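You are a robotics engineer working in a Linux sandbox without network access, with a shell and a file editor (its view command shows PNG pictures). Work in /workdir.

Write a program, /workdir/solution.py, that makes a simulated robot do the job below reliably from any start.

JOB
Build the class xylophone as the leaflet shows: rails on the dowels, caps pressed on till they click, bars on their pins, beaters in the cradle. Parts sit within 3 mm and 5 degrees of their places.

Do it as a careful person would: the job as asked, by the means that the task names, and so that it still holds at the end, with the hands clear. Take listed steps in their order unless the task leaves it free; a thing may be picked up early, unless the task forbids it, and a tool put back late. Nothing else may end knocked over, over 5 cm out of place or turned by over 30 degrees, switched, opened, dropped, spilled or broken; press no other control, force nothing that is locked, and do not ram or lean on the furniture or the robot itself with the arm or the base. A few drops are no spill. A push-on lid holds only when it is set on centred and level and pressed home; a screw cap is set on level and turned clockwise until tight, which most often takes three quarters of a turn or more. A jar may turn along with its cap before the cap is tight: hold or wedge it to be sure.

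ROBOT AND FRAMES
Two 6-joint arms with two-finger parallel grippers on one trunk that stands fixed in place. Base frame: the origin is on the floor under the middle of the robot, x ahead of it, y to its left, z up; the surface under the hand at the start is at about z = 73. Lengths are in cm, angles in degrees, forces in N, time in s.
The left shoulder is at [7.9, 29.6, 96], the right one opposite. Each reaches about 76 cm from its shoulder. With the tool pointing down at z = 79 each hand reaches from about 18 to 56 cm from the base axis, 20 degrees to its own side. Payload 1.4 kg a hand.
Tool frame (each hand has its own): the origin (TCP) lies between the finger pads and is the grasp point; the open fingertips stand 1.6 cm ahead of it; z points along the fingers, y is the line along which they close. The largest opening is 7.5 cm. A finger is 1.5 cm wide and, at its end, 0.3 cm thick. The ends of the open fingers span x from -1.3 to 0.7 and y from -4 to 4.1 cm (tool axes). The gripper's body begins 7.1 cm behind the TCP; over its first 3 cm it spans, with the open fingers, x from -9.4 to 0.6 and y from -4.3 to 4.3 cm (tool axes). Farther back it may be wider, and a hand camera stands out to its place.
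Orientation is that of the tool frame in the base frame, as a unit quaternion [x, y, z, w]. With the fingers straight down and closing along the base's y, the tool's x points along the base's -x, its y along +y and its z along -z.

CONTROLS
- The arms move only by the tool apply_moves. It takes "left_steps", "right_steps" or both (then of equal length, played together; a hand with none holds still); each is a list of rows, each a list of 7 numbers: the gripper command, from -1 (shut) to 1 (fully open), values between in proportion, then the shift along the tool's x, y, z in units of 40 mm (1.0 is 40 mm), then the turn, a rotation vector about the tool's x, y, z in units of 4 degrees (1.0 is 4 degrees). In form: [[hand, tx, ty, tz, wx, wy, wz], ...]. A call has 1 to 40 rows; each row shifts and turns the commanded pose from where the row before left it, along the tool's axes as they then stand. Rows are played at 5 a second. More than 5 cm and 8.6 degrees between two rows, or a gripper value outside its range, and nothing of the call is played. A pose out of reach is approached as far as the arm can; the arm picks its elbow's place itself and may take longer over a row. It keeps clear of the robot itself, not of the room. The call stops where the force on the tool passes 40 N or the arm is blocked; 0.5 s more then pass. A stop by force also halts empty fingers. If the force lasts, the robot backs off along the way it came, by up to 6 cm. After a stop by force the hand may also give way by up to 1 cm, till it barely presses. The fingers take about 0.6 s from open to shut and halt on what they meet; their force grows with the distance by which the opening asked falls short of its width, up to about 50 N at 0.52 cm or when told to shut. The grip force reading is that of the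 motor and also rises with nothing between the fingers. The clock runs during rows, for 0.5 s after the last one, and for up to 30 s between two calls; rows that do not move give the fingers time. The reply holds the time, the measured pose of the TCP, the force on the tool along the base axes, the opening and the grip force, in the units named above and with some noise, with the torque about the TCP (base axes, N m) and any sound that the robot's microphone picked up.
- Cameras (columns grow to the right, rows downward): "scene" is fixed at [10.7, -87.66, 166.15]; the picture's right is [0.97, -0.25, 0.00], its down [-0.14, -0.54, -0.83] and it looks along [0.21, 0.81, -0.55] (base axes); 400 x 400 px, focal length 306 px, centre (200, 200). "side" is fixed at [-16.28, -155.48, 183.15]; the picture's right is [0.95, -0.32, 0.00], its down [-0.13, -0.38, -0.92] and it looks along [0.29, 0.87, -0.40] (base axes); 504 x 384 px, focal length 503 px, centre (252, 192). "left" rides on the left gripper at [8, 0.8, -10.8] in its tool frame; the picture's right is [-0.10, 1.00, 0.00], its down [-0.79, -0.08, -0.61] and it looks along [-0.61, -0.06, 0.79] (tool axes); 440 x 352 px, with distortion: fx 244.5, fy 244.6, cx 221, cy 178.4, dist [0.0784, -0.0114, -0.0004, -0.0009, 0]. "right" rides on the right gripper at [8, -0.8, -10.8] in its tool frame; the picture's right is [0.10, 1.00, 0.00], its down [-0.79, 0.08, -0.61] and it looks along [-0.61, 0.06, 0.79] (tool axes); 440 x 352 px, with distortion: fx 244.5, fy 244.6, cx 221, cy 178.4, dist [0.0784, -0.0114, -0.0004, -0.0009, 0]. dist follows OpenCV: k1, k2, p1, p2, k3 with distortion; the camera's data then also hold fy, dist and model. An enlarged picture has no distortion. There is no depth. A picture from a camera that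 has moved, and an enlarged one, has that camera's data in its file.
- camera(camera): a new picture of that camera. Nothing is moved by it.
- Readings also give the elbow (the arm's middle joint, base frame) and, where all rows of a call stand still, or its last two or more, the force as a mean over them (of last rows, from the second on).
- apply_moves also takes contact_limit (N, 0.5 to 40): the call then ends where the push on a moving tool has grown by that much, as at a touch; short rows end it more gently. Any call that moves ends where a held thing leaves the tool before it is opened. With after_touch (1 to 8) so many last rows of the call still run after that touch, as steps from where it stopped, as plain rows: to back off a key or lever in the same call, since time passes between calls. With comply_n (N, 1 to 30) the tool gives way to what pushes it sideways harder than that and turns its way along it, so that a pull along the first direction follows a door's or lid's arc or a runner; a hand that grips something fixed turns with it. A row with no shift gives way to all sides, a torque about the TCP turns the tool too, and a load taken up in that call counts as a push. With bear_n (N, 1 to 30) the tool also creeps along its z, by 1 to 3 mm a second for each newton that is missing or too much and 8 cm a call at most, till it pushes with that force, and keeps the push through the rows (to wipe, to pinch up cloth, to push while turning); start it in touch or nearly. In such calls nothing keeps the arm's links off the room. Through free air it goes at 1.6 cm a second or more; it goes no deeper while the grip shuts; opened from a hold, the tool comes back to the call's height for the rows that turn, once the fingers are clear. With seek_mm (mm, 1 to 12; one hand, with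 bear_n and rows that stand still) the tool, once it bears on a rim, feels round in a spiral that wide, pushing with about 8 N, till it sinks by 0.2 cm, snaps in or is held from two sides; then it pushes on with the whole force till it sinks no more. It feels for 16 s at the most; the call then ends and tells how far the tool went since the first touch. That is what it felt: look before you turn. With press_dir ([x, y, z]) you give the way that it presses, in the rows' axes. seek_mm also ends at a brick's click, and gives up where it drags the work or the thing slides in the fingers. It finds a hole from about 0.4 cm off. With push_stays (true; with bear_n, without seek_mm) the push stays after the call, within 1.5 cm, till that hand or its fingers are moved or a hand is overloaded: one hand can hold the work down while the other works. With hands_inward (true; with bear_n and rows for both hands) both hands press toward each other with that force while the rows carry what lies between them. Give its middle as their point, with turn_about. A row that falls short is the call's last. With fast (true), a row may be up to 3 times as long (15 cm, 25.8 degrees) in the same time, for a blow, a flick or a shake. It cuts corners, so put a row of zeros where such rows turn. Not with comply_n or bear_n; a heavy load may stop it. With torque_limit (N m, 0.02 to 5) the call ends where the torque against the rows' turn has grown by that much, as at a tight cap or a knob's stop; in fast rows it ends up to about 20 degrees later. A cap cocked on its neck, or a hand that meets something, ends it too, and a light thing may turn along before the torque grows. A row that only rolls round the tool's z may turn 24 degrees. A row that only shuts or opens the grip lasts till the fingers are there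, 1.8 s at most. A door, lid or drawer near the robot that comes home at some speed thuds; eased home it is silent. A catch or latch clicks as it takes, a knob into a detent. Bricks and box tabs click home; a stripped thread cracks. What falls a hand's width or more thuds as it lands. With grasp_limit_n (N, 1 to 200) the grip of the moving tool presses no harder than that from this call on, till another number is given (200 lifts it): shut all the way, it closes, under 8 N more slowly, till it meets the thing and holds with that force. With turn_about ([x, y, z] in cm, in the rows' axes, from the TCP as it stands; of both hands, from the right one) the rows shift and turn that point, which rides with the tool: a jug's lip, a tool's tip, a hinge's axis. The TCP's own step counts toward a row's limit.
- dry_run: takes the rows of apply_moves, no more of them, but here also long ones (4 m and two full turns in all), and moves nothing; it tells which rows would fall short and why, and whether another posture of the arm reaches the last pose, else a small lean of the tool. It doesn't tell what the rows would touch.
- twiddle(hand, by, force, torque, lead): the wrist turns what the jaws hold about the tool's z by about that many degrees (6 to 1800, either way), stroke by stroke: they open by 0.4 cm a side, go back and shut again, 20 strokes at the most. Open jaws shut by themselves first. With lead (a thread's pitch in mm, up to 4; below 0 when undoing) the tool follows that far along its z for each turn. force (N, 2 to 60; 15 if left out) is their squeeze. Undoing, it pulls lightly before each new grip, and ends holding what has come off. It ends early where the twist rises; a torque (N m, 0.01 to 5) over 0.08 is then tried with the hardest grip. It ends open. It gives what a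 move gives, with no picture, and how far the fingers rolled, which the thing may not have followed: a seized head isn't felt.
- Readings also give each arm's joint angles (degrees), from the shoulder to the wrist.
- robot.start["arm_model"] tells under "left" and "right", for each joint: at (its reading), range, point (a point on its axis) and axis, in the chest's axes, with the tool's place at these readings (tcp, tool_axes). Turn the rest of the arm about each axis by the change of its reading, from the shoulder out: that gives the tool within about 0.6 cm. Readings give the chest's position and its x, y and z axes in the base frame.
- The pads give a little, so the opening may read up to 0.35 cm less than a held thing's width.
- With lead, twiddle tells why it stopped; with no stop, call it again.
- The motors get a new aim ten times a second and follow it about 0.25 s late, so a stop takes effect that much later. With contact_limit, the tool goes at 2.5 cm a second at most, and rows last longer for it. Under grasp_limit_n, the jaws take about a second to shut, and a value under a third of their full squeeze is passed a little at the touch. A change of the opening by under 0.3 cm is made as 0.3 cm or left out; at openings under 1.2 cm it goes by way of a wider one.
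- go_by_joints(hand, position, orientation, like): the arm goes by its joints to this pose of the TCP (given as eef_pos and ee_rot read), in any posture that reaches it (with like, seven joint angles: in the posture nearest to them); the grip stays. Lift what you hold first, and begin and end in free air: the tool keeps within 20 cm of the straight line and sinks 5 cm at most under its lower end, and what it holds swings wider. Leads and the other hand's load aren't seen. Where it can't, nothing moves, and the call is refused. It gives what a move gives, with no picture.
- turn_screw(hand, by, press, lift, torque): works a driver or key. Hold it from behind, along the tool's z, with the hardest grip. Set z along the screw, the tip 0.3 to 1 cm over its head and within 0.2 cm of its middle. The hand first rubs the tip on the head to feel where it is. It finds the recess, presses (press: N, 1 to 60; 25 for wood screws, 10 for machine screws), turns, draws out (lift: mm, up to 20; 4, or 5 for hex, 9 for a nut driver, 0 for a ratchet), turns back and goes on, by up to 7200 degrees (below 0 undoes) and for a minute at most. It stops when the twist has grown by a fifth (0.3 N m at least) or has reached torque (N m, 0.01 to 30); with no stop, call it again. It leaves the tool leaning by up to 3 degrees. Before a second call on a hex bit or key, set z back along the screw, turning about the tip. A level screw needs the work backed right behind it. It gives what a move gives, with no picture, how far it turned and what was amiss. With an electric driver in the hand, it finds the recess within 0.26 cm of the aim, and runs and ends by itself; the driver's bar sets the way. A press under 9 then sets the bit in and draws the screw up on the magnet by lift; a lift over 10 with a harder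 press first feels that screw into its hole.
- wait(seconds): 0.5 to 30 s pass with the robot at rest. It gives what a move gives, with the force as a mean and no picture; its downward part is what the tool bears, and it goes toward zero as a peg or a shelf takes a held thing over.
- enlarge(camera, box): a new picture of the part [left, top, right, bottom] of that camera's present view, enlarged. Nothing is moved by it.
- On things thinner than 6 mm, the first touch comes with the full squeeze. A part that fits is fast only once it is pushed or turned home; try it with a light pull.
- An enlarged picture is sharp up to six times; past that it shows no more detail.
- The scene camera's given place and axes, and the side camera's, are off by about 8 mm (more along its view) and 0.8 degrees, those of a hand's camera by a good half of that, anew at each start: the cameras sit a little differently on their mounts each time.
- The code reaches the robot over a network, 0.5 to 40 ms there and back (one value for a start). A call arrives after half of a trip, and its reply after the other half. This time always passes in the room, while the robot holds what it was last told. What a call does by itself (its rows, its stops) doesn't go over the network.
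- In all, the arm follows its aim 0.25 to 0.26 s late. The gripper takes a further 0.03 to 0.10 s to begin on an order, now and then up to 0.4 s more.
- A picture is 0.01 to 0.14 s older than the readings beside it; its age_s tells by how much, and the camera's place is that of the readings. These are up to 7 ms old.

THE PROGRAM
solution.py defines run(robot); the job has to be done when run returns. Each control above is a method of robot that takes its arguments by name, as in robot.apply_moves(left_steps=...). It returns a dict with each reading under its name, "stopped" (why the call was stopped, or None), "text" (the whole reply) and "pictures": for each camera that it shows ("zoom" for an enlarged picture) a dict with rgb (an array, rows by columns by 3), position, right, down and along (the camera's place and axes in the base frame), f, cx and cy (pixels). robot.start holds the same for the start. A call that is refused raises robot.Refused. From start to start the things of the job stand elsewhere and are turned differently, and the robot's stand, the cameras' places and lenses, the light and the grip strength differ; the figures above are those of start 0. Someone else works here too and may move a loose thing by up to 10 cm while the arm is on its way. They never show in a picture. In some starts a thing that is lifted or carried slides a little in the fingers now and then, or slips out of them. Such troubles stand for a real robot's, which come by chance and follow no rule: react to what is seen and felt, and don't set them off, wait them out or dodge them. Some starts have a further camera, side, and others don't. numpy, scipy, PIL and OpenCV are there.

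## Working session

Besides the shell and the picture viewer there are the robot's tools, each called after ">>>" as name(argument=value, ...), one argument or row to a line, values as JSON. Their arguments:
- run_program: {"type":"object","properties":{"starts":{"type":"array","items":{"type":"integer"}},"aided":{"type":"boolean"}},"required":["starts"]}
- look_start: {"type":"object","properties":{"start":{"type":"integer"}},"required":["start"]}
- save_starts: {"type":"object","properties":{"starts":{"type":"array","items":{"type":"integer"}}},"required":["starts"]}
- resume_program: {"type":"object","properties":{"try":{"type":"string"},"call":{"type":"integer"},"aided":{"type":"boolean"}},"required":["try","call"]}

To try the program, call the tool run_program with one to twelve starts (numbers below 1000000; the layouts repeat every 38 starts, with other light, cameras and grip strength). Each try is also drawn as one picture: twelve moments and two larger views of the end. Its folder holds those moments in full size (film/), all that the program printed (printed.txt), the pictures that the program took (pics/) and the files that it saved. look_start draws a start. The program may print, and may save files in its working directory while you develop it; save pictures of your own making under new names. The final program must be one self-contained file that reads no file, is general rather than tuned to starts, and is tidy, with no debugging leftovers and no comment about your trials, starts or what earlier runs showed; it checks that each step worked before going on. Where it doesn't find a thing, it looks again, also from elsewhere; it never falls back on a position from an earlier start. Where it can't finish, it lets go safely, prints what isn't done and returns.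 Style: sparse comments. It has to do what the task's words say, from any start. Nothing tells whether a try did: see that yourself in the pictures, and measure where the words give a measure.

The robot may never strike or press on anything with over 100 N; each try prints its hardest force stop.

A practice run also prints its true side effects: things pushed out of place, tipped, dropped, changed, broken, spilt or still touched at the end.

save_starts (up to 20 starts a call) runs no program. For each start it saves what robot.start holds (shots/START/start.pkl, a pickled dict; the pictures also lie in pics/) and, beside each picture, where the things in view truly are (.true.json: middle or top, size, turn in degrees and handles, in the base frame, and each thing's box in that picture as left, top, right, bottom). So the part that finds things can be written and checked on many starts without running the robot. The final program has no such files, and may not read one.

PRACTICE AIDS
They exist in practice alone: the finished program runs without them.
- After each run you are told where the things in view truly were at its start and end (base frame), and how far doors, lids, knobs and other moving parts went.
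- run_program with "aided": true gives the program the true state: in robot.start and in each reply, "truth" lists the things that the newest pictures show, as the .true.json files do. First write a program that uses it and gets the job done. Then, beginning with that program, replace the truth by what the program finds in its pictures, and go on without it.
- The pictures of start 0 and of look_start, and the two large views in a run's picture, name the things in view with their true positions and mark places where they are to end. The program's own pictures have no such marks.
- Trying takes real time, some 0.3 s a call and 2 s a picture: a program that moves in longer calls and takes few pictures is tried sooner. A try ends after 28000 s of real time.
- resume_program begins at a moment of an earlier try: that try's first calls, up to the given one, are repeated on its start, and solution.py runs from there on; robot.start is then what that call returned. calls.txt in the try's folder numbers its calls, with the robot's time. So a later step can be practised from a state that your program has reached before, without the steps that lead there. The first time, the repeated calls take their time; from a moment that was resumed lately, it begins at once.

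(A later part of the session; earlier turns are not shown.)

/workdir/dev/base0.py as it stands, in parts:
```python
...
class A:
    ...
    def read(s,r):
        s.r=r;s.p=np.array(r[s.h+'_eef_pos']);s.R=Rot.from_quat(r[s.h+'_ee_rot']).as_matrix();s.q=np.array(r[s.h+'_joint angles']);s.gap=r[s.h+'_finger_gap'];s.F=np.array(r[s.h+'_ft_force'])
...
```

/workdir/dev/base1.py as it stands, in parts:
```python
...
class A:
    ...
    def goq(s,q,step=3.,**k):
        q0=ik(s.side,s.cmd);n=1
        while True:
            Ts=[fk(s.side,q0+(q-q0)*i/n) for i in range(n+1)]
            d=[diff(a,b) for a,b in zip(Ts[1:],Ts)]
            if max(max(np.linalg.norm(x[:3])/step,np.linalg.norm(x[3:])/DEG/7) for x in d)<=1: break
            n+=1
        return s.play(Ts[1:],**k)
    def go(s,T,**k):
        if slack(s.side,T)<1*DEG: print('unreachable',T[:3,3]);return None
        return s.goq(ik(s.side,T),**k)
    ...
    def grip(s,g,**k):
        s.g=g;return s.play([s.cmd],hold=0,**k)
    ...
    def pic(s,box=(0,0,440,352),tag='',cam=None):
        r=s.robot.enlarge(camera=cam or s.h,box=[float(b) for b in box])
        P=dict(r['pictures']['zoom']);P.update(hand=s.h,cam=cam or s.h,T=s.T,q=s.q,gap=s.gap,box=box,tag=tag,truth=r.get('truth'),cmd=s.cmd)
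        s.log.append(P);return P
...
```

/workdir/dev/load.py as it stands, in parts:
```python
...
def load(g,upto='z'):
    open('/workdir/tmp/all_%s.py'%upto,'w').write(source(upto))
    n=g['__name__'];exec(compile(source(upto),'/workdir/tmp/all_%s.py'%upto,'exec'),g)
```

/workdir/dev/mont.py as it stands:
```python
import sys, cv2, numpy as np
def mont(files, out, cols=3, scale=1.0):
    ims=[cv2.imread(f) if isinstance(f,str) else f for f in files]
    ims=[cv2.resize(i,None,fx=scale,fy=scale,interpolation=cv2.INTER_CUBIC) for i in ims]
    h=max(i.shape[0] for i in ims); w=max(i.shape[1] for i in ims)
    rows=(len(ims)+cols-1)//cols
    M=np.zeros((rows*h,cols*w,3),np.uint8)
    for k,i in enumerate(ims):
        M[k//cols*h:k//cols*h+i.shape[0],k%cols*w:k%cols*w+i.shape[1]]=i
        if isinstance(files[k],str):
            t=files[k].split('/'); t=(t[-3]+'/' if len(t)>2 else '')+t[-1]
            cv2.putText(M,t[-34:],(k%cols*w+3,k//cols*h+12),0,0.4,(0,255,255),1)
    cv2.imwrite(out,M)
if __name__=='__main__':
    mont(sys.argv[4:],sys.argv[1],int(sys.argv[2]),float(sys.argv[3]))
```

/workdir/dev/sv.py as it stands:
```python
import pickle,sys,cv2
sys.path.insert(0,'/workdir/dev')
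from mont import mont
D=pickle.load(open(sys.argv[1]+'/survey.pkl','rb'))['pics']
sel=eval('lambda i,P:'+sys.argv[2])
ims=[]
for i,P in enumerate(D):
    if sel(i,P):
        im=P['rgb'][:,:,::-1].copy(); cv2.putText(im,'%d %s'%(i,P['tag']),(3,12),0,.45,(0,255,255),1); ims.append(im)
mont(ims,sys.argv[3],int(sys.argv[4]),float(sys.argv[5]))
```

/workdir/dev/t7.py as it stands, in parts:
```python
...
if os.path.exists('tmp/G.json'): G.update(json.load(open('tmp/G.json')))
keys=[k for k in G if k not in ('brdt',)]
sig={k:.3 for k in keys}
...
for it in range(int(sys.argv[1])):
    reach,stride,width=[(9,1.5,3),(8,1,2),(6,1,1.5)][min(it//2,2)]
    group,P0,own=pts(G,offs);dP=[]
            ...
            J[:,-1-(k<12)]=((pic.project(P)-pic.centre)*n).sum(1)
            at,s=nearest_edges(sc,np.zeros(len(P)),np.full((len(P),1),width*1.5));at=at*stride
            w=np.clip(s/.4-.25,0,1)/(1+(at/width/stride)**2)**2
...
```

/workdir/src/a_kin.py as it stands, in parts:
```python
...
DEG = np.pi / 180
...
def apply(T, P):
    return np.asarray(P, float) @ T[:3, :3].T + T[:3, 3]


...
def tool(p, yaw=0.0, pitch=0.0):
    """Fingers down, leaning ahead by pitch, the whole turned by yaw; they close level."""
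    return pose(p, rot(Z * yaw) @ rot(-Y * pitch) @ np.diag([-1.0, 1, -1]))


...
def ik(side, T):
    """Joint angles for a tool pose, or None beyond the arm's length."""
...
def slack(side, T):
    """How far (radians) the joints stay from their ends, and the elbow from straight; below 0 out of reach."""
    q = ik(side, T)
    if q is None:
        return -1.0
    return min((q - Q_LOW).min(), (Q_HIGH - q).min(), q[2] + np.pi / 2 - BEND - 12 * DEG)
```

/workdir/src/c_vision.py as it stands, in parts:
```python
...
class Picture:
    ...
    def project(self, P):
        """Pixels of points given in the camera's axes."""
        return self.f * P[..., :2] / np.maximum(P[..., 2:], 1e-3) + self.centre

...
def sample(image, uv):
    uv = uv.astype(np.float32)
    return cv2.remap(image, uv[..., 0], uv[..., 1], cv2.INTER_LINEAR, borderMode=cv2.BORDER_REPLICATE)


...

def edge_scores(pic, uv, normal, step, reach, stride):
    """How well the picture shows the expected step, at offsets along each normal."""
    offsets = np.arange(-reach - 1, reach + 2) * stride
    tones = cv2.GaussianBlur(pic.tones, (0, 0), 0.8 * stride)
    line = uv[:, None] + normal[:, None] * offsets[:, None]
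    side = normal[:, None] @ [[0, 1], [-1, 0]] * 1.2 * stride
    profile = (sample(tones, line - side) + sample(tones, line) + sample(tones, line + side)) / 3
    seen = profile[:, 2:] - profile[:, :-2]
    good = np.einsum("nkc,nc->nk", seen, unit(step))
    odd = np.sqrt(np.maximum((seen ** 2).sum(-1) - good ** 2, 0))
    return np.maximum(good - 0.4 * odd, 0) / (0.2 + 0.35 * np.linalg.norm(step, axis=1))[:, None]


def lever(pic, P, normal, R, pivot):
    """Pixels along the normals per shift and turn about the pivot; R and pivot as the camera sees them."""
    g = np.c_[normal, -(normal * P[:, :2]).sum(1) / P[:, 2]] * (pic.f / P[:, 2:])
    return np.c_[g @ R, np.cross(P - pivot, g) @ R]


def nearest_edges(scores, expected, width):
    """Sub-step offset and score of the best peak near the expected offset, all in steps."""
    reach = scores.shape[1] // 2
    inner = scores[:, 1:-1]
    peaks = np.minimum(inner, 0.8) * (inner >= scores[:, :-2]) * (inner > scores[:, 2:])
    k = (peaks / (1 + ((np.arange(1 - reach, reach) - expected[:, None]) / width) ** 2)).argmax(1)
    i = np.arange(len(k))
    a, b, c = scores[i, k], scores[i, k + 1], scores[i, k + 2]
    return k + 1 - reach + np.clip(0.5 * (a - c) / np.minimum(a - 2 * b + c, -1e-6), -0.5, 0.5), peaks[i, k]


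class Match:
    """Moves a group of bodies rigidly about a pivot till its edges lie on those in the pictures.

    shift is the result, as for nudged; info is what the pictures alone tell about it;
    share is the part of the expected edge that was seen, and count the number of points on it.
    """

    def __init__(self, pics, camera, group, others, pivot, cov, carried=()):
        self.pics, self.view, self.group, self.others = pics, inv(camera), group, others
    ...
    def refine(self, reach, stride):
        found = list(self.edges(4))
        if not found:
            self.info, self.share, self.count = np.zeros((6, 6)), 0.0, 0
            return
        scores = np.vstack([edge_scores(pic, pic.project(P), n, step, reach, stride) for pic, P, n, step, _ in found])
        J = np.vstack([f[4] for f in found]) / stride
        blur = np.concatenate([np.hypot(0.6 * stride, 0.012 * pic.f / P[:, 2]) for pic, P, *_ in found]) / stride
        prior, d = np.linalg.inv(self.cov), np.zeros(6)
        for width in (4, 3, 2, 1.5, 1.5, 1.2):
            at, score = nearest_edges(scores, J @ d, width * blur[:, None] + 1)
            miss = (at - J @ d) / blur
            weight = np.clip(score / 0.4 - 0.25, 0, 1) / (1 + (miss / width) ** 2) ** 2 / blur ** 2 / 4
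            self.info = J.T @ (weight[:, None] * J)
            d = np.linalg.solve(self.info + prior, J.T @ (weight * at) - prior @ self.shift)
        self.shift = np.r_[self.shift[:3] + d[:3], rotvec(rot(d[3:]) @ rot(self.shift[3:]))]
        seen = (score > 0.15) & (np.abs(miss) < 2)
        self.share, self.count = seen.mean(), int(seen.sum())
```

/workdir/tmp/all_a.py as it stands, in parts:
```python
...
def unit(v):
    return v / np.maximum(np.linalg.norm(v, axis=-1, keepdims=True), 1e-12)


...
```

```bash
cd /workdir; python3 - <<'E'
import re
s=open('src/c_vision.py').read()
old=s[s.index('def edge_scores'):s.index('def lever')]
new='''def edge_steps(image, uv, normal, reach, stride):
    """The image's change across each edge point, at offsets along its normal."""
    offsets = np.arange(-reach - 1, reach + 2) * stride
    image = cv2.GaussianBlur(image.astype(np.float32), (0, 0), 0.8 * stride)
    line = uv[:, None] + normal[:, None] * offsets[:, None]
    side = normal[:, None] @ [[0, 1], [-1, 0]] * 1.2 * stride
    profile = (sample(image, line - side) + sample(image, line) + sample(image, line + side)) / 3
    return profile[:, 2:] - profile[:, :-2]


def edge_scores(pic, uv, normal, step, reach, stride):
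    """How well the picture shows the expected step, at offsets along each normal."""
    seen = edge_steps(pic.tones, uv, normal, reach, stride)
    good = np.einsum("nkc,nc->nk", seen, unit(step))
    odd = np.sqrt(np.maximum((seen ** 2).sum(-1) - good ** 2, 0))
    return np.maximum(good - 0.4 * odd, 0) / (0.2 + 0.35 * np.linalg.norm(step, axis=1))[:, None]


def edge_places(pic, uv, normal, reach, stride):
    """For each offset, where the steepest change of colour next to it lies, to a fraction of a step."""
    size = np.linalg.norm(edge_steps(pic.rgb, uv, normal, reach + 2, stride), axis=-1)
    a, b, c = size[:, :-2], size[:, 1:-1], size[:, 2:]
    exact = np.arange(-reach - 1, reach + 2) + np.clip(0.5 * (a - c) / np.minimum(a - 2 * b + c, -1e-6), -0.6, 0.6)
    best = np.argmax([b[:, :-2], b[:, 1:-1], b[:, 2:]], 0) + np.arange(2 * reach + 1)
    return np.take_along_axis(exact, best, 1)


'''
s=s.replace(old,new)
old=s[s.index('def nearest_edges'):s.index('class Match')]
new='''def nearest_edges(scores, places, expected, width):
    """Offset and score of the best peak near the expected offset, all in steps."""
    inner, places = scores[:, 1:-1], places[:, 1:-1]
    peaks = np.minimum(inner, 0.8) * (inner >= scores[:, :-2]) * (inner > scores[:, 2:])
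    best = np.arange(len(peaks)), (peaks / (1 + ((places - expected[:, None]) / width) ** 2)).argmax(1)
    return places[best], peaks[best]


'''
s=s.replace(old,new)
s=s.replace('''        J = np.vstack([f[4] for f in found]) / stride
''','''        places = np.vstack([edge_places(pic, pic.project(P), n, reach, stride) for pic, P, n, *_ in found])
        J = np.vstack([f[4] for f in found]) / stride
''').replace('nearest_edges(scores, J @ d','nearest_edges(scores, places, J @ d')
open('src/c_vision.py','w').write(s)
s=open('dev/t7.py').read()
s=s.replace("nearest_edges(sc,np.zeros","nearest_edges(sc,edge_places(pic,pic.project(P),n,reach,stride),np.zeros").replace("[min(it//2,2)]","[2]")
s=s.replace("if k not in ('brdt',)]","if k not in ('brdt','bw','bd','endin','fin','bin','crz','brdx0','brdx1','brdy','rw','rl')]").replace("keys=[k","G.update(bw=16.75,bd=10.8,bin=10.3,endin=14.7,crz=2.0)\nkeys=[k")
open('dev/t7.py','w').write(s)
E
time python3 dev/t7.py 6
```

```text
0 n 23583 found 0.9096382987745409 med 0.7125279307365417 <1.5 0.7957300018646281 focal [ 0.101 -0.101]
1 n 23608 found 0.9115977634700102 med 0.1883004605770111 <1.5 0.9226801728544213 focal [ 0.017 -0.081]
2 n 23610 found 0.9112240576027107 med 0.15887275338172913 <1.5 0.9263270428558148 focal [ 0.027 -0.061]
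3 n 23634 found 0.9107641533384108 med 0.15350179374217987 <1.5 0.925993031358885 focal [ 0.024 -0.062]
4 n 23645 found 0.9123281877775429 med 0.15392062067985535 <1.5 0.9247635824216577 focal [ 0.012 -0.073]
5 n 23631 found 0.911472218695781 med 0.15282811224460602 <1.5 0.9257625702214588 focal [ 0.014 -0.064]
{'base': '0.746(0.006)', 'wall': '3.960(0.005)', 'front': '-2.366(0.004)', 'dy': '15.695(0.002)', 'dl': '4.991(0.005)', 'dr': '3.043(0.003)', 'dx': '4.232(0.004)', 'drad': '0.411(0.001)', 'dtip': '0.269(0.019)', 'dcone': '5.992(0.010)', 'dtop': '6.165(0.020)', 'crtop': '3.185(0.023)', 'cry': '7.499(0.011)', 'crt': '0.375(0.009)', 'rt': '1.138(0.011)', 'ft': '1.430(0.012)', 'fw': '0.566(0.003)', 'fl': '12.977(0.009)', 'rh': '15.721(0.006)', 'rhr': '0.467(0.003)', 'pitch': '3.215(0.002)', 'pr': '0.188(0.002)', 'ptip': '0.100(0.009)', 'pcone': '2.737(0.022)', 'ptop': '3.038(0.022)', 'barw': '1.234(0.001)', 'bart': '1.085(0.004)', 'bhr': '0.297(0.003)', 'node': '0.277(0.000)', 'capr': '0.768(0.008)', 'caph': '1.582(0.027)', 'capc': '1.272(0.047)', 'capt': '0.511(0.043)'}
{'rail': array([-0.029,  0.001, -0.   ]), 'red': array([-0.015, -0.044, -0.001]), 'orange': array([0.001, 0.014, 0.003]), 'yellow': array([-0.065,  0.02 , -0.005]), 'green': array([0.004, 0.026, 0.001]), 'teal': array([-0.003, -0.027, -0.002]), 'blue': array([-0.017,  0.014,  0.011]), 'purple': array([-0.016, -0.052, -0.008]), 'pink': array([-0.005,  0.038, -0.005]), 'cap0': array([-0.005, -0.012, -0.   ]), 'cap1': array([-0.002, -0.006,  0.   ]), 'cap2': array([-0.002,  0.013,  0.   ]), 'cap3': array([-0.009, -0.012, -0.   ])}
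real	0m35.263s
user	0m44.514s
sys	0m0.528s
```

```bash
cd /workdir; cat src/a_kin.py dev/base1.py > solution.py; cat >> solution.py <<'E'

def run(robot):
    R=A(robot,'right');L=A(robot,'left')
    tr=[]
    L.go(tool([28,36,97]));R.go(tool([28,-38,97]))
    for c in ('scene','left','right'):
        tr+=robot.camera(camera=c).get('truth') or []
    tr+=robot.start['truth']
    print(tr[:1])
    box=[t for t in tr if 'sound box' in t['name']]; brd=[t for t in tr if 'board' in t['name']]
    bx,by=box[0]['centre'][:2] if box else (brd[0]['centre'][0]+4.3,brd[0]['centre'][1])
    rng=np.random.default_rng(1)
    for a in (R,L):
      s=a.side
      a.go(tool([bx-12,by+s*26,86]))
      for g in (1,0,-.8,1):
        a.grip(g);a.grip(g);a.pic([135,120,305,256],'finger')
      a.pic([135,135,205,191],'tip');a.pic([245,135,315,191],'tip')
      a.pic([0,0,440,200],'aspect');a.pic([150,0,290,352],'aspect')
      k=0
      while k<20:
        yaw=rng.uniform(-80,30)*s*DEG;th=rng.uniform(0,35)*DEG;z=rng.uniform(84,95)
        aim=np.array([bx+rng.uniform(-14,2),by+s*rng.uniform(0,26),75])
        T=tool([0,0,0],yaw,th);c=apply(T,[8,0,-10.8]);d=T[:3,:3]@[-np.sin(24*DEG),0,np.cos(24*DEG)]
        p=aim-c-d*(75-z-c[2])/d[2];T=tool(p,yaw,th)
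        if slack(s,T)<4*DEG or p[0]>bx+8: continue
        a.go(T);a.pic(tag='pose');k+=1
      T=tool([bx-8,by+s*14,87],-25*s*DEG,12*DEG);a.go(T);q=ik(s,T)
      for j in range(6):
        for sg in (1,-1):
            a.goq(q+np.eye(6)[j]*sg*4*DEG,hold=0);a.goq(q,step=.7);a.pic(tag='back%d%+d'%(j,sg))
      a.go(tool([28,38*s,95]))
    pickle.dump(dict(pics=R.log+L.log,R=R.moves,L=L.moves,box=(bx,by),truth=tr),open('survey.pkl','wb'))
E
```

```text
(no output)
```

>>> run_program(
  starts=[44,47,39],
  aided=true,
)

```text
start 44: the program crashed; ended at 6 s after 5 calls; force stops 0; side effects: none; picture: runs/008_start44/film.png
truly, at the start (base frame, cm): pinned felt rail middle [25.3, 4.0, 75.7], turned -90.0 degrees; pinned felt rail middle [29.3, 4.0, 75.7], turned -90.0 degrees; red note bar middle [46.7, -21.6, 74.7], turned -90.0 degrees; orange note bar middle [46.7, 34.5, 74.7], turned -90.0 degrees; yellow note bar middle [46.7, -31.4, 74.7], turned -90.0 degrees; green note bar middle [46.7, 24.7, 74.7], turned -90.0 degrees; teal note bar middle [46.7, -16.7, 74.7], turned -90.0 degrees; blue note bar middle [46.7, 39.4, 74.7], turned -90.0 degrees; purple note bar middle [46.7, -26.5, 74.7], turned -90.0 degrees; pink note bar middle [46.7, 29.6, 74.7], turned -90.0 degrees; xylophone beater middle [44.9, 44.2, 76.1], turned 91.0 degrees; xylophone beater middle [44.8, -36.2, 76.1], turned 91.0 degrees; black dowel cap middle [24.0, 29.8, 75.0], turned 171.0 degrees; black dowel cap middle [29.7, 26.1, 75.0], turned 5.0 degrees; black dowel cap middle [23.4, -16.3, 75.0], turned 7.0 degrees; black dowel cap middle [33.6, -30.4, 75.0], turned 11.0 degrees
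truly, at the end (base frame, cm): pinned felt rail middle [25.3, 4.0, 75.7], turned -90.0 degrees; pinned felt rail middle [29.3, 4.0, 75.7], turned -90.0 degrees; red note bar middle [46.7, -21.6, 74.7], turned -90.0 degrees; orange note bar middle [46.7, 34.5, 74.7], turned -90.0 degrees; yellow note bar middle [46.7, -31.4, 74.7], turned -90.0 degrees; green note bar middle [46.7, 24.7, 74.7], turned -90.0 degrees; teal note bar middle [46.7, -16.7, 74.7], turned -90.0 degrees; blue note bar middle [46.7, 39.4, 74.7], turned -90.0 degrees; purple note bar middle [46.7, -26.5, 74.7], turned -90.0 degrees; pink note bar middle [46.7, 29.6, 74.7], turned -90.0 degrees; xylophone beater middle [44.9, 44.2, 76.1], turned 91.0 degrees; xylophone beater middle [44.8, -36.2, 76.1], turned 91.0 degrees; black dowel cap middle [24.0, 29.8, 75.0], turned 171.0 degrees; black dowel cap middle [29.7, 26.1, 75.0], turned 5.0 degrees; black dowel cap middle [23.4, -16.3, 75.0], turned 7.0 degrees; black dowel cap middle [33.6, -30.4, 75.0], turned 11.0 degrees
[{'name': 'pinned felt rail', 'centre': [25.3, 4.0, 75.7], 'size': [33.5, 1.8, 3.1], 'yaw': -90.0, 'tilt': 0, 'foot_top_z': [74.2, 77.3]}]
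Traceback (most recent call last):
  File "solution.py", line 180, in run
    bx,by=box[0]['centre'][:2] if box else (brd[0]['centre'][0]+4.3,brd[0]['centre'][1])
                                            ~~~^^^
IndexError: list index out of range

start 47: the program crashed; ended at 5 s after 5 calls; force stops 0; side effects: none; picture: runs/008_start47/film.png
truly, at the start (base frame, cm): pinned felt rail middle [30.3, -6.0, 75.7], turned -90.0 degrees; pinned felt rail middle [34.3, -6.0, 75.7], turned -90.0 degrees; red note bar middle [51.7, -31.6, 74.7], turned -90.0 degrees; orange note bar middle [51.7, 24.5, 74.7], turned -90.0 degrees; yellow note bar middle [51.7, -41.4, 74.7], turned -90.0 degrees; green note bar middle [51.7, 14.7, 74.7], turned -90.0 degrees; teal note bar middle [51.7, -26.7, 74.7], turned -90.0 degrees; blue note bar middle [51.7, 29.4, 74.7], turned -90.0 degrees; purple note bar middle [51.7, -36.5, 74.7], turned -90.0 degrees; pink note bar middle [51.7, 19.6, 74.7], turned -90.0 degrees; xylophone beater middle [49.9, 34.2, 76.1], turned 91.0 degrees; xylophone beater middle [49.8, -46.2, 76.1], turned 91.0 degrees; black dowel cap middle [41.6, 29.9, 75.0], turned -52.0 degrees; black dowel cap middle [42.4, 20.0, 75.0], turned -72.0 degrees; black dowel cap middle [40.4, -34.6, 75.0], turned -43.0 degrees; black dowel cap middle [35.0, -41.8, 75.0], turned 180.0 degrees
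truly, at the end (base frame, cm): pinned felt rail middle [30.3, -6.0, 75.7], turned -90.0 degrees; pinned felt rail middle [34.3, -6.0, 75.7], turned -90.0 degrees; red note bar middle [51.7, -31.6, 74.7], turned -90.0 degrees; orange note bar middle [51.7, 24.5, 74.7], turned -90.0 degrees; yellow note bar middle [51.7, -41.4, 74.7], turned -90.0 degrees; green note bar middle [51.7, 14.7, 74.7], turned -90.0 degrees; teal note bar middle [51.7, -26.7, 74.7], turned -90.0 degrees; blue note bar middle [51.7, 29.4, 74.7], turned -90.0 degrees; purple note bar middle [51.7, -36.5, 74.7], turned -90.0 degrees; pink note bar middle [51.7, 19.6, 74.7], turned -90.0 degrees; xylophone beater middle [49.9, 34.2, 76.1], turned 91.0 degrees; xylophone beater middle [49.8, -46.2, 76.1], turned 91.0 degrees; black dowel cap middle [41.6, 29.9, 75.0], turned -52.0 degrees; black dowel cap middle [42.4, 20.0, 75.0], turned -72.0 degrees; black dowel cap middle [40.4, -34.6, 75.0], turned -43.0 degrees; black dowel cap middle [35.0, -41.8, 75.0], turned 180.0 degrees
[{'name': 'pinned felt rail', 'centre': [30.3, -6.0, 75.7], 'size': [33.5, 1.8, 3.1], 'yaw': -90.0, 'tilt': 0, 'foot_top_z': [74.2, 77.3]}]
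Traceback (most recent call last):
  File "solution.py", line 180, in run
    bx,by=box[0]['centre'][:2] if box else (brd[0]['centre'][0]+4.3,brd[0]['centre'][1])
                                            ~~~^^^
IndexError: list index out of range

start 39: the program crashed; ended at 4 s after 5 calls; force stops 0; side effects: none; picture: runs/008_start39/film.png
truly, at the start (base frame, cm): pinned felt rail middle [35.3, -11.0, 75.7], turned -90.0 degrees; pinned felt rail middle [39.3, -11.0, 75.7], turned -90.0 degrees; red note bar middle [56.7, -36.6, 74.7], turned -90.0 degrees; orange note bar middle [56.7, 19.5, 74.7], turned -90.0 degrees; yellow note bar middle [56.7, -46.4, 74.7], turned -90.0 degrees; green note bar middle [37.6, 21.4, 74.7], turned 91.0 degrees; teal note bar middle [56.7, -31.7, 74.7], turned -90.0 degrees; blue note bar middle [56.7, 24.4, 74.7], turned -90.0 degrees; purple note bar middle [40.9, -42.2, 74.7], turned -31.0 degrees; pink note bar middle [56.7, 14.6, 74.7], turned -90.0 degrees; xylophone beater middle [54.9, 29.2, 76.1], turned 90.0 degrees; xylophone beater middle [54.8, -51.2, 76.1], turned 90.0 degrees; black dowel cap middle [45.1, 25.3, 75.0], turned -124.0 degrees; black dowel cap middle [34.5, 10.5, 75.0], turned -150.0 degrees; black dowel cap middle [62.1, -42.6, 75.0], turned 72.0 degrees; black dowel cap middle [31.4, -27.6, 73.8], turned -102.0 degrees
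truly, at the end (base frame, cm): pinned felt rail middle [35.3, -11.0, 75.7], turned -90.0 degrees; pinned felt rail middle [39.3, -11.0, 75.7], turned -90.0 degrees; red note bar middle [56.7, -36.6, 74.7], turned -90.0 degrees; orange note bar middle [56.7, 19.5, 74.7], turned -90.0 degrees; yellow note bar middle [56.7, -46.4, 74.7], turned -90.0 degrees; green note bar middle [37.6, 21.4, 74.7], turned 91.0 degrees; teal note bar middle [56.7, -31.7, 74.7], turned -90.0 degrees; blue note bar middle [56.7, 24.4, 74.7], turned -90.0 degrees; purple note bar middle [40.9, -42.2, 74.7], turned -31.0 degrees; pink note bar middle [56.7, 14.6, 74.7], turned -90.0 degrees; xylophone beater middle [54.9, 29.2, 76.1], turned 90.0 degrees; xylophone beater middle [54.8, -51.2, 76.1], turned 90.0 degrees; black dowel cap middle [45.1, 25.3, 75.0], turned -124.0 degrees; black dowel cap middle [34.5, 10.5, 75.0], turned -150.0 degrees; black dowel cap middle [62.1, -42.6, 75.0], turned 72.0 degrees; black dowel cap middle [31.4, -27.6, 73.8], turned -102.0 degrees
[{'name': 'pinned felt rail', 'centre': [35.3, -11.0, 75.7], 'size': [33.5, 1.8, 3.1], 'yaw': -90.0, 'tilt': 0, 'foot_top_z': [74.2, 77.3]}]
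Traceback (most recent call last):
  File "solution.py", line 180, in run
    bx,by=box[0]['centre'][:2] if box else (brd[0]['centre'][0]+4.3,brd[0]['centre'][1])
                                            ~~~^^^
IndexError: list index out of range
```

```bash
cd /workdir; python3 - <<'E'
s=open('solution.py').read()
a=s.index("    print(tr[:1])");b=s.index("    rng=np.random.default_rng(1)")
s=s[:a]+"""    bt=[t['centre'] for t in tr if 'beater' in t['name']]
    bx=round((bt[0][0]-43.9)/5)*5+43.9;by=(max(b[1] for b in bt)+min(b[1] for b in bt))/2;print(bx,by)
"""+s[b:]
open('solution.py','w').write(s)
E
```

```text
(no output)
```

>>> run_program(
  starts=[44,47,39],
  aided=true,
)

```text
start 44: the program ran to its end; ended at 169 s after 195 calls; force stops 0; side effects: none; picture: runs/009_start44/film.png
truly, at the start (base frame, cm): pinned felt rail middle [25.3, 4.0, 75.7], turned -90.0 degrees; pinned felt rail middle [29.3, 4.0, 75.7], turned -90.0 degrees; red note bar middle [46.7, -21.6, 74.7], turned -90.0 degrees; orange note bar middle [46.7, 34.5, 74.7], turned -90.0 degrees; yellow note bar middle [46.7, -31.4, 74.7], turned -90.0 degrees; green note bar middle [46.7, 24.7, 74.7], turned -90.0 degrees; teal note bar middle [46.7, -16.7, 74.7], turned -90.0 degrees; blue note bar middle [46.7, 39.4, 74.7], turned -90.0 degrees; purple note bar middle [46.7, -26.5, 74.7], turned -90.0 degrees; pink note bar middle [46.7, 29.6, 74.7], turned -90.0 degrees; xylophone beater middle [44.9, 44.2, 76.1], turned 91.0 degrees; xylophone beater middle [44.8, -36.2, 76.1], turned 91.0 degrees; black dowel cap middle [24.0, 29.8, 75.0], turned 171.0 degrees; black dowel cap middle [29.7, 26.1, 75.0], turned 5.0 degrees; black dowel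 cap middle [23.4, -16.3, 75.0], turned 7.0 degrees; black dowel cap middle [33.6, -30.4, 75.0], turned 11.0 degrees
truly, at the end (base frame, cm): pinned felt rail middle [25.3, 4.0, 75.7], turned -90.0 degrees; pinned felt rail middle [29.3, 4.0, 75.7], turned -90.0 degrees; red note bar middle [46.7, -21.6, 74.7], turned -90.0 degrees; orange note bar middle [46.7, 34.5, 74.7], turned -90.0 degrees; yellow note bar middle [46.7, -31.4, 74.7], turned -90.0 degrees; green note bar middle [46.7, 24.7, 74.7], turned -90.0 degrees; teal note bar middle [46.7, -16.7, 74.7], turned -90.0 degrees; blue note bar middle [46.7, 39.4, 74.7], turned -90.0 degrees; purple note bar middle [46.7, -26.5, 74.7], turned -90.0 degrees; pink note bar middle [46.7, 29.6, 74.7], turned -90.0 degrees; xylophone beater middle [44.9, 44.2, 76.1], turned 91.0 degrees; xylophone beater middle [44.8, -36.2, 76.1], turned 91.0 degrees; black dowel cap middle [24.0, 29.8, 75.0], turned 171.0 degrees; black dowel cap middle [29.7, 26.1, 75.0], turned 5.0 degrees; black dowel cap middle [23.4, -16.3, 75.0], turned 7.0 degrees; black dowel cap middle [33.6, -30.4, 75.0], turned 11.0 degrees
43.9 4.0
SHORT time: 32.9
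left_eef_pos: [27.92, 36.04, 96.98]
left_ee_rot: [-0.002, 1.0, 0.003, -0.006]
left_ft_force: [2.6, -0.6, 0.3]
left_moment: [0.06, 0.03, 0.05]
left_finger_gap: 7.5
left_gripper_force: 0.1
left_joint angles: [-12.7, 0.2, 0.0, 106.9, 73.6, 90.5, -12.5]
left_elbow: [8.0, 30.5, 122.4]
right_ee
SHORT time: 33.6
left_eef_pos: [27.92, 36.04, 96.98]
left_ee_rot: [-0.002, 1.0, 0.003, -0.006]
left_ft_force: [2.5, -0.1, 0.1]
left_moment: [0.04, 0.02, 0.02]
left_finger_gap: 7.5
left_gripper_force: 0.1
left_joint angles: [-12.7, 0.2, 0.0, 106.9, 73.6, 90.5, -12.5]
left_elbow: [8.0, 30.5, 122.4]
right_ee
SHORT time: 103.4
left_eef_pos: [21.99, 19.69, 93.34]
left_ee_rot: [0.238, 0.949, -0.011, 0.206]
left_ft_force: [3.0, -0.4, 2.7]
left_moment: [-0.04, -0.01, -0.11]
left_finger_gap: 7.5
left_gripper_force: 0.1
left_joint angles: [38.1, -30.4, 0.0, 137.8, 50.1, 98.2, 8.3]
left_elbow: [-2.88, 37.0, 118.79]
l

start 47: the program ran to its end; ended at 172 s after 195 calls; force stops 0; side effects: none; picture: runs/009_start47/film.png
truly, at the start (base frame, cm): pinned felt rail middle [30.3, -6.0, 75.7], turned -90.0 degrees; pinned felt rail middle [34.3, -6.0, 75.7], turned -90.0 degrees; red note bar middle [51.7, -31.6, 74.7], turned -90.0 degrees; orange note bar middle [51.7, 24.5, 74.7], turned -90.0 degrees; yellow note bar middle [51.7, -41.4, 74.7], turned -90.0 degrees; green note bar middle [51.7, 14.7, 74.7], turned -90.0 degrees; teal note bar middle [51.7, -26.7, 74.7], turned -90.0 degrees; blue note bar middle [51.7, 29.4, 74.7], turned -90.0 degrees; purple note bar middle [51.7, -36.5, 74.7], turned -90.0 degrees; pink note bar middle [51.7, 19.6, 74.7], turned -90.0 degrees; xylophone beater middle [49.9, 34.2, 76.1], turned 91.0 degrees; xylophone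 beater middle [49.8, -46.2, 76.1], turned 91.0 degrees; black dowel cap middle [41.6, 29.9, 75.0], turned -52.0 degrees; black dowel cap middle [42.4, 20.0, 75.0], turned -72.0 degrees; black dowel cap middle [40.4, -34.6, 75.0], turned -43.0 degrees; black dowel cap middle [35.0, -41.8, 75.0], turned 180.0 degrees
truly, at the end (base frame, cm): pinned felt rail middle [30.3, -6.0, 75.7], turned -90.0 degrees; pinned felt rail middle [34.3, -6.0, 75.7], turned -90.0 degrees; red note bar middle [51.7, -31.6, 74.7], turned -90.0 degrees; orange note bar middle [51.7, 24.5, 74.7], turned -90.0 degrees; yellow note bar middle [51.7, -41.4, 74.7], turned -90.0 degrees; green note bar middle [51.7, 14.7, 74.7], turned -90.0 degrees; teal note bar middle [51.7, -26.7, 74.7], turned -90.0 degrees; blue note bar middle [51.7, 29.4, 74.7], turned -90.0 degrees; purple note bar middle [51.7, -36.5, 74.7], turned -90.0 degrees; pink note bar middle [51.7, 19.6, 74.7], turned -90.0 degrees; xylophone beater middle [49.9, 34.2, 76.1], turned 91.0 degrees; xylophone beater middle [49.8, -46.2, 76.1], turned 91.0 degrees; black dowel cap middle [41.6, 29.9, 75.0], turned -52.0 degrees; black dowel cap middle [42.4, 20.0, 75.0], turned -72.0 degrees; black dowel cap middle [40.4, -34.6, 75.0], turned -43.0 degrees; black dowel cap middle [35.0, -41.8, 75.0], turned 180.0 degrees
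48.9 -6.0
SHORT time: 32.6
left_eef_pos: [28.02, 36.19, 96.98]
left_ee_rot: [-0.003, 1.0, 0.005, -0.004]
left_ft_force: [1.7, -0.6, 0.1]
left_moment: [0.03, 0.03, 0.04]
left_finger_gap: 7.52
left_gripper_force: 0.1
left_joint angles: [-12.8, 0.0, 0.0, 106.9, 73.2, 90.7, -12.5]
left_elbow: [7.99, 30.4, 122.4]
right_
SHORT time: 46.2
left_eef_pos: [27.95, 36.21, 96.98]
left_ee_rot: [-0.003, 1.0, 0.005, -0.004]
left_ft_force: [1.6, -0.7, 0.2]
left_moment: [0.04, 0.0, 0.05]
left_finger_gap: 7.52
left_gripper_force: 0.1
left_joint angles: [-12.9, 0.0, 0.0, 107.0, 73.2, 90.7, -12.6]
left_elbow: [7.99, 30.4, 122.4]
right_e

start 39: the program ran to its end; ended at 181 s after 195 calls; force stops 0; side effects: none; picture: runs/009_start39/film.png
truly, at the start (base frame, cm): pinned felt rail middle [35.3, -11.0, 75.7], turned -90.0 degrees; pinned felt rail middle [39.3, -11.0, 75.7], turned -90.0 degrees; red note bar middle [56.7, -36.6, 74.7], turned -90.0 degrees; orange note bar middle [56.7, 19.5, 74.7], turned -90.0 degrees; yellow note bar middle [56.7, -46.4, 74.7], turned -90.0 degrees; green note bar middle [37.6, 21.4, 74.7], turned 91.0 degrees; teal note bar middle [56.7, -31.7, 74.7], turned -90.0 degrees; blue note bar middle [56.7, 24.4, 74.7], turned -90.0 degrees; purple note bar middle [40.9, -42.2, 74.7], turned -31.0 degrees; pink note bar middle [56.7, 14.6, 74.7], turned -90.0 degrees; xylophone beater middle [54.9, 29.2, 76.1], turned 90.0 degrees; xylophone beater middle [54.8, -51.2, 76.1], turned 90.0 degrees; black dowel cap middle [45.1, 25.3, 75.0], turned -124.0 degrees; black dowel cap middle [34.5, 10.5, 75.0], turned -150.0 degrees; black dowel cap middle [62.1, -42.6, 75.0], turned 72.0 degrees; black dowel cap middle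 [31.4, -27.6, 73.8], turned -102.0 degrees
truly, at the end (base frame, cm): pinned felt rail middle [35.3, -11.0, 75.7], turned -90.0 degrees; pinned felt rail middle [39.3, -11.0, 75.7], turned -90.0 degrees; red note bar middle [56.7, -36.6, 74.7], turned -90.0 degrees; orange note bar middle [56.7, 19.5, 74.7], turned -90.0 degrees; yellow note bar middle [56.7, -46.4, 74.7], turned -90.0 degrees; green note bar middle [37.6, 21.4, 74.7], turned 91.0 degrees; teal note bar middle [56.7, -31.7, 74.7], turned -90.0 degrees; blue note bar middle [56.7, 24.4, 74.7], turned -90.0 degrees; purple note bar middle [40.9, -42.2, 74.7], turned -31.0 degrees; pink note bar middle [56.7, 14.6, 74.7], turned -90.0 degrees; xylophone beater middle [54.9, 29.2, 76.1], turned 90.0 degrees; xylophone beater middle [54.8, -51.2, 76.1], turned 90.0 degrees; black dowel cap middle [45.1, 25.3, 75.0], turned -124.0 degrees; black dowel cap middle [34.5, 10.5, 75.0], turned -150.0 degrees; black dowel cap middle [62.1, -42.6, 75.0], turned 72.0 degrees; black dowel cap middle [31.4, -27.6, 73.8], turned -102.0 degrees
53.9 -11.000000000000002
```

```bash
cd /workdir; ls runs
```

```text
003_start1
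004_start0
005_start10
006_start10
007_start0
008_start39
008_start44
008_start47
009_start39
009_start44
009_start47
```

```bash
cd /workdir; python3 - <<'E'
import pickle,numpy as np
for s in (44,47,39):
    S=pickle.load(open(f'runs/009_start{s}/survey.pkl','rb'))
    print(s,[(P['tag'],P['rgb'].shape,round(P['f']),P['gap']) for P in S['pics'][:9]])
E
grep -n -i "short" runs/009_start44/calls.txt | head; sed -n 1,12p runs/009_start44/calls.txt | cut -c1-250
python3 dev/sv.py runs/009_start44 "P['tag'] in ('finger','tip')" tmp/b.png 6 0.7;python3 dev/sv.py runs/009_start47 "P['tag'] in ('finger','tip')" tmp/c.png 6 0.7; python3 dev/mont.py tmp/a.png 1 1 tmp/b.png tmp/c.png
```

```text
44 [('finger', (351, 440, 3), 635, 7.5), ('finger', (351, 440, 3), 635, 3.8), ('finger', (351, 440, 3), 635, 0.8), ('finger', (351, 440, 3), 635, 7.5), ('tip', (351, 440, 3), 1535, 7.5), ('tip', (351, 440, 3), 1535, 7.5), ('aspect', (351, 440, 3), 257, 7.5), ('aspect', (351, 440, 3), 252, 7.5), ('pose', (351, 440, 3), 252, 7.5)]
47 [('finger', (351, 440, 3), 635, 7.52), ('finger', (351, 440, 3), 635, 3.8), ('finger', (351, 440, 3), 635, 0.8), ('finger', (351, 440, 3), 635, 7.52), ('tip', (351, 440, 3), 1535, 7.52), ('tip', (351, 440, 3), 1535, 7.52), ('aspect', (351, 440, 3), 257, 7.52), ('aspect', (351, 440, 3), 252, 7.52), ('pose', (351, 440, 3), 252, 7.52)]
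39 [('finger', (351, 440, 3), 635, 7.49), ('finger', (351, 440, 3), 635, 3.78), ('finger', (351, 440, 3), 635, 0.82), ('finger', (351, 440, 3), 635, 7.49), ('tip', (351, 440, 3), 1535, 7.49), ('tip', (351, 440, 3), 1535, 7.49), ('aspect', (351, 440, 3), 257, 7.49), ('aspect', (351, 440, 3), 252, 7.49), ('pose', (351, 440, 3), 252, 7.49)]
1 2.2 s apply_moves
2 5.7 s apply_moves
3 5.7 s camera
4 5.7 s camera
5 5.7 s camera
6 7.8 s apply_moves
7 8.5 s apply_moves
8 9.2 s apply_moves
9 9.3 s enlarge
10 10.2 s apply_moves
11 10.9 s apply_moves
12 10.9 s enlarge
```

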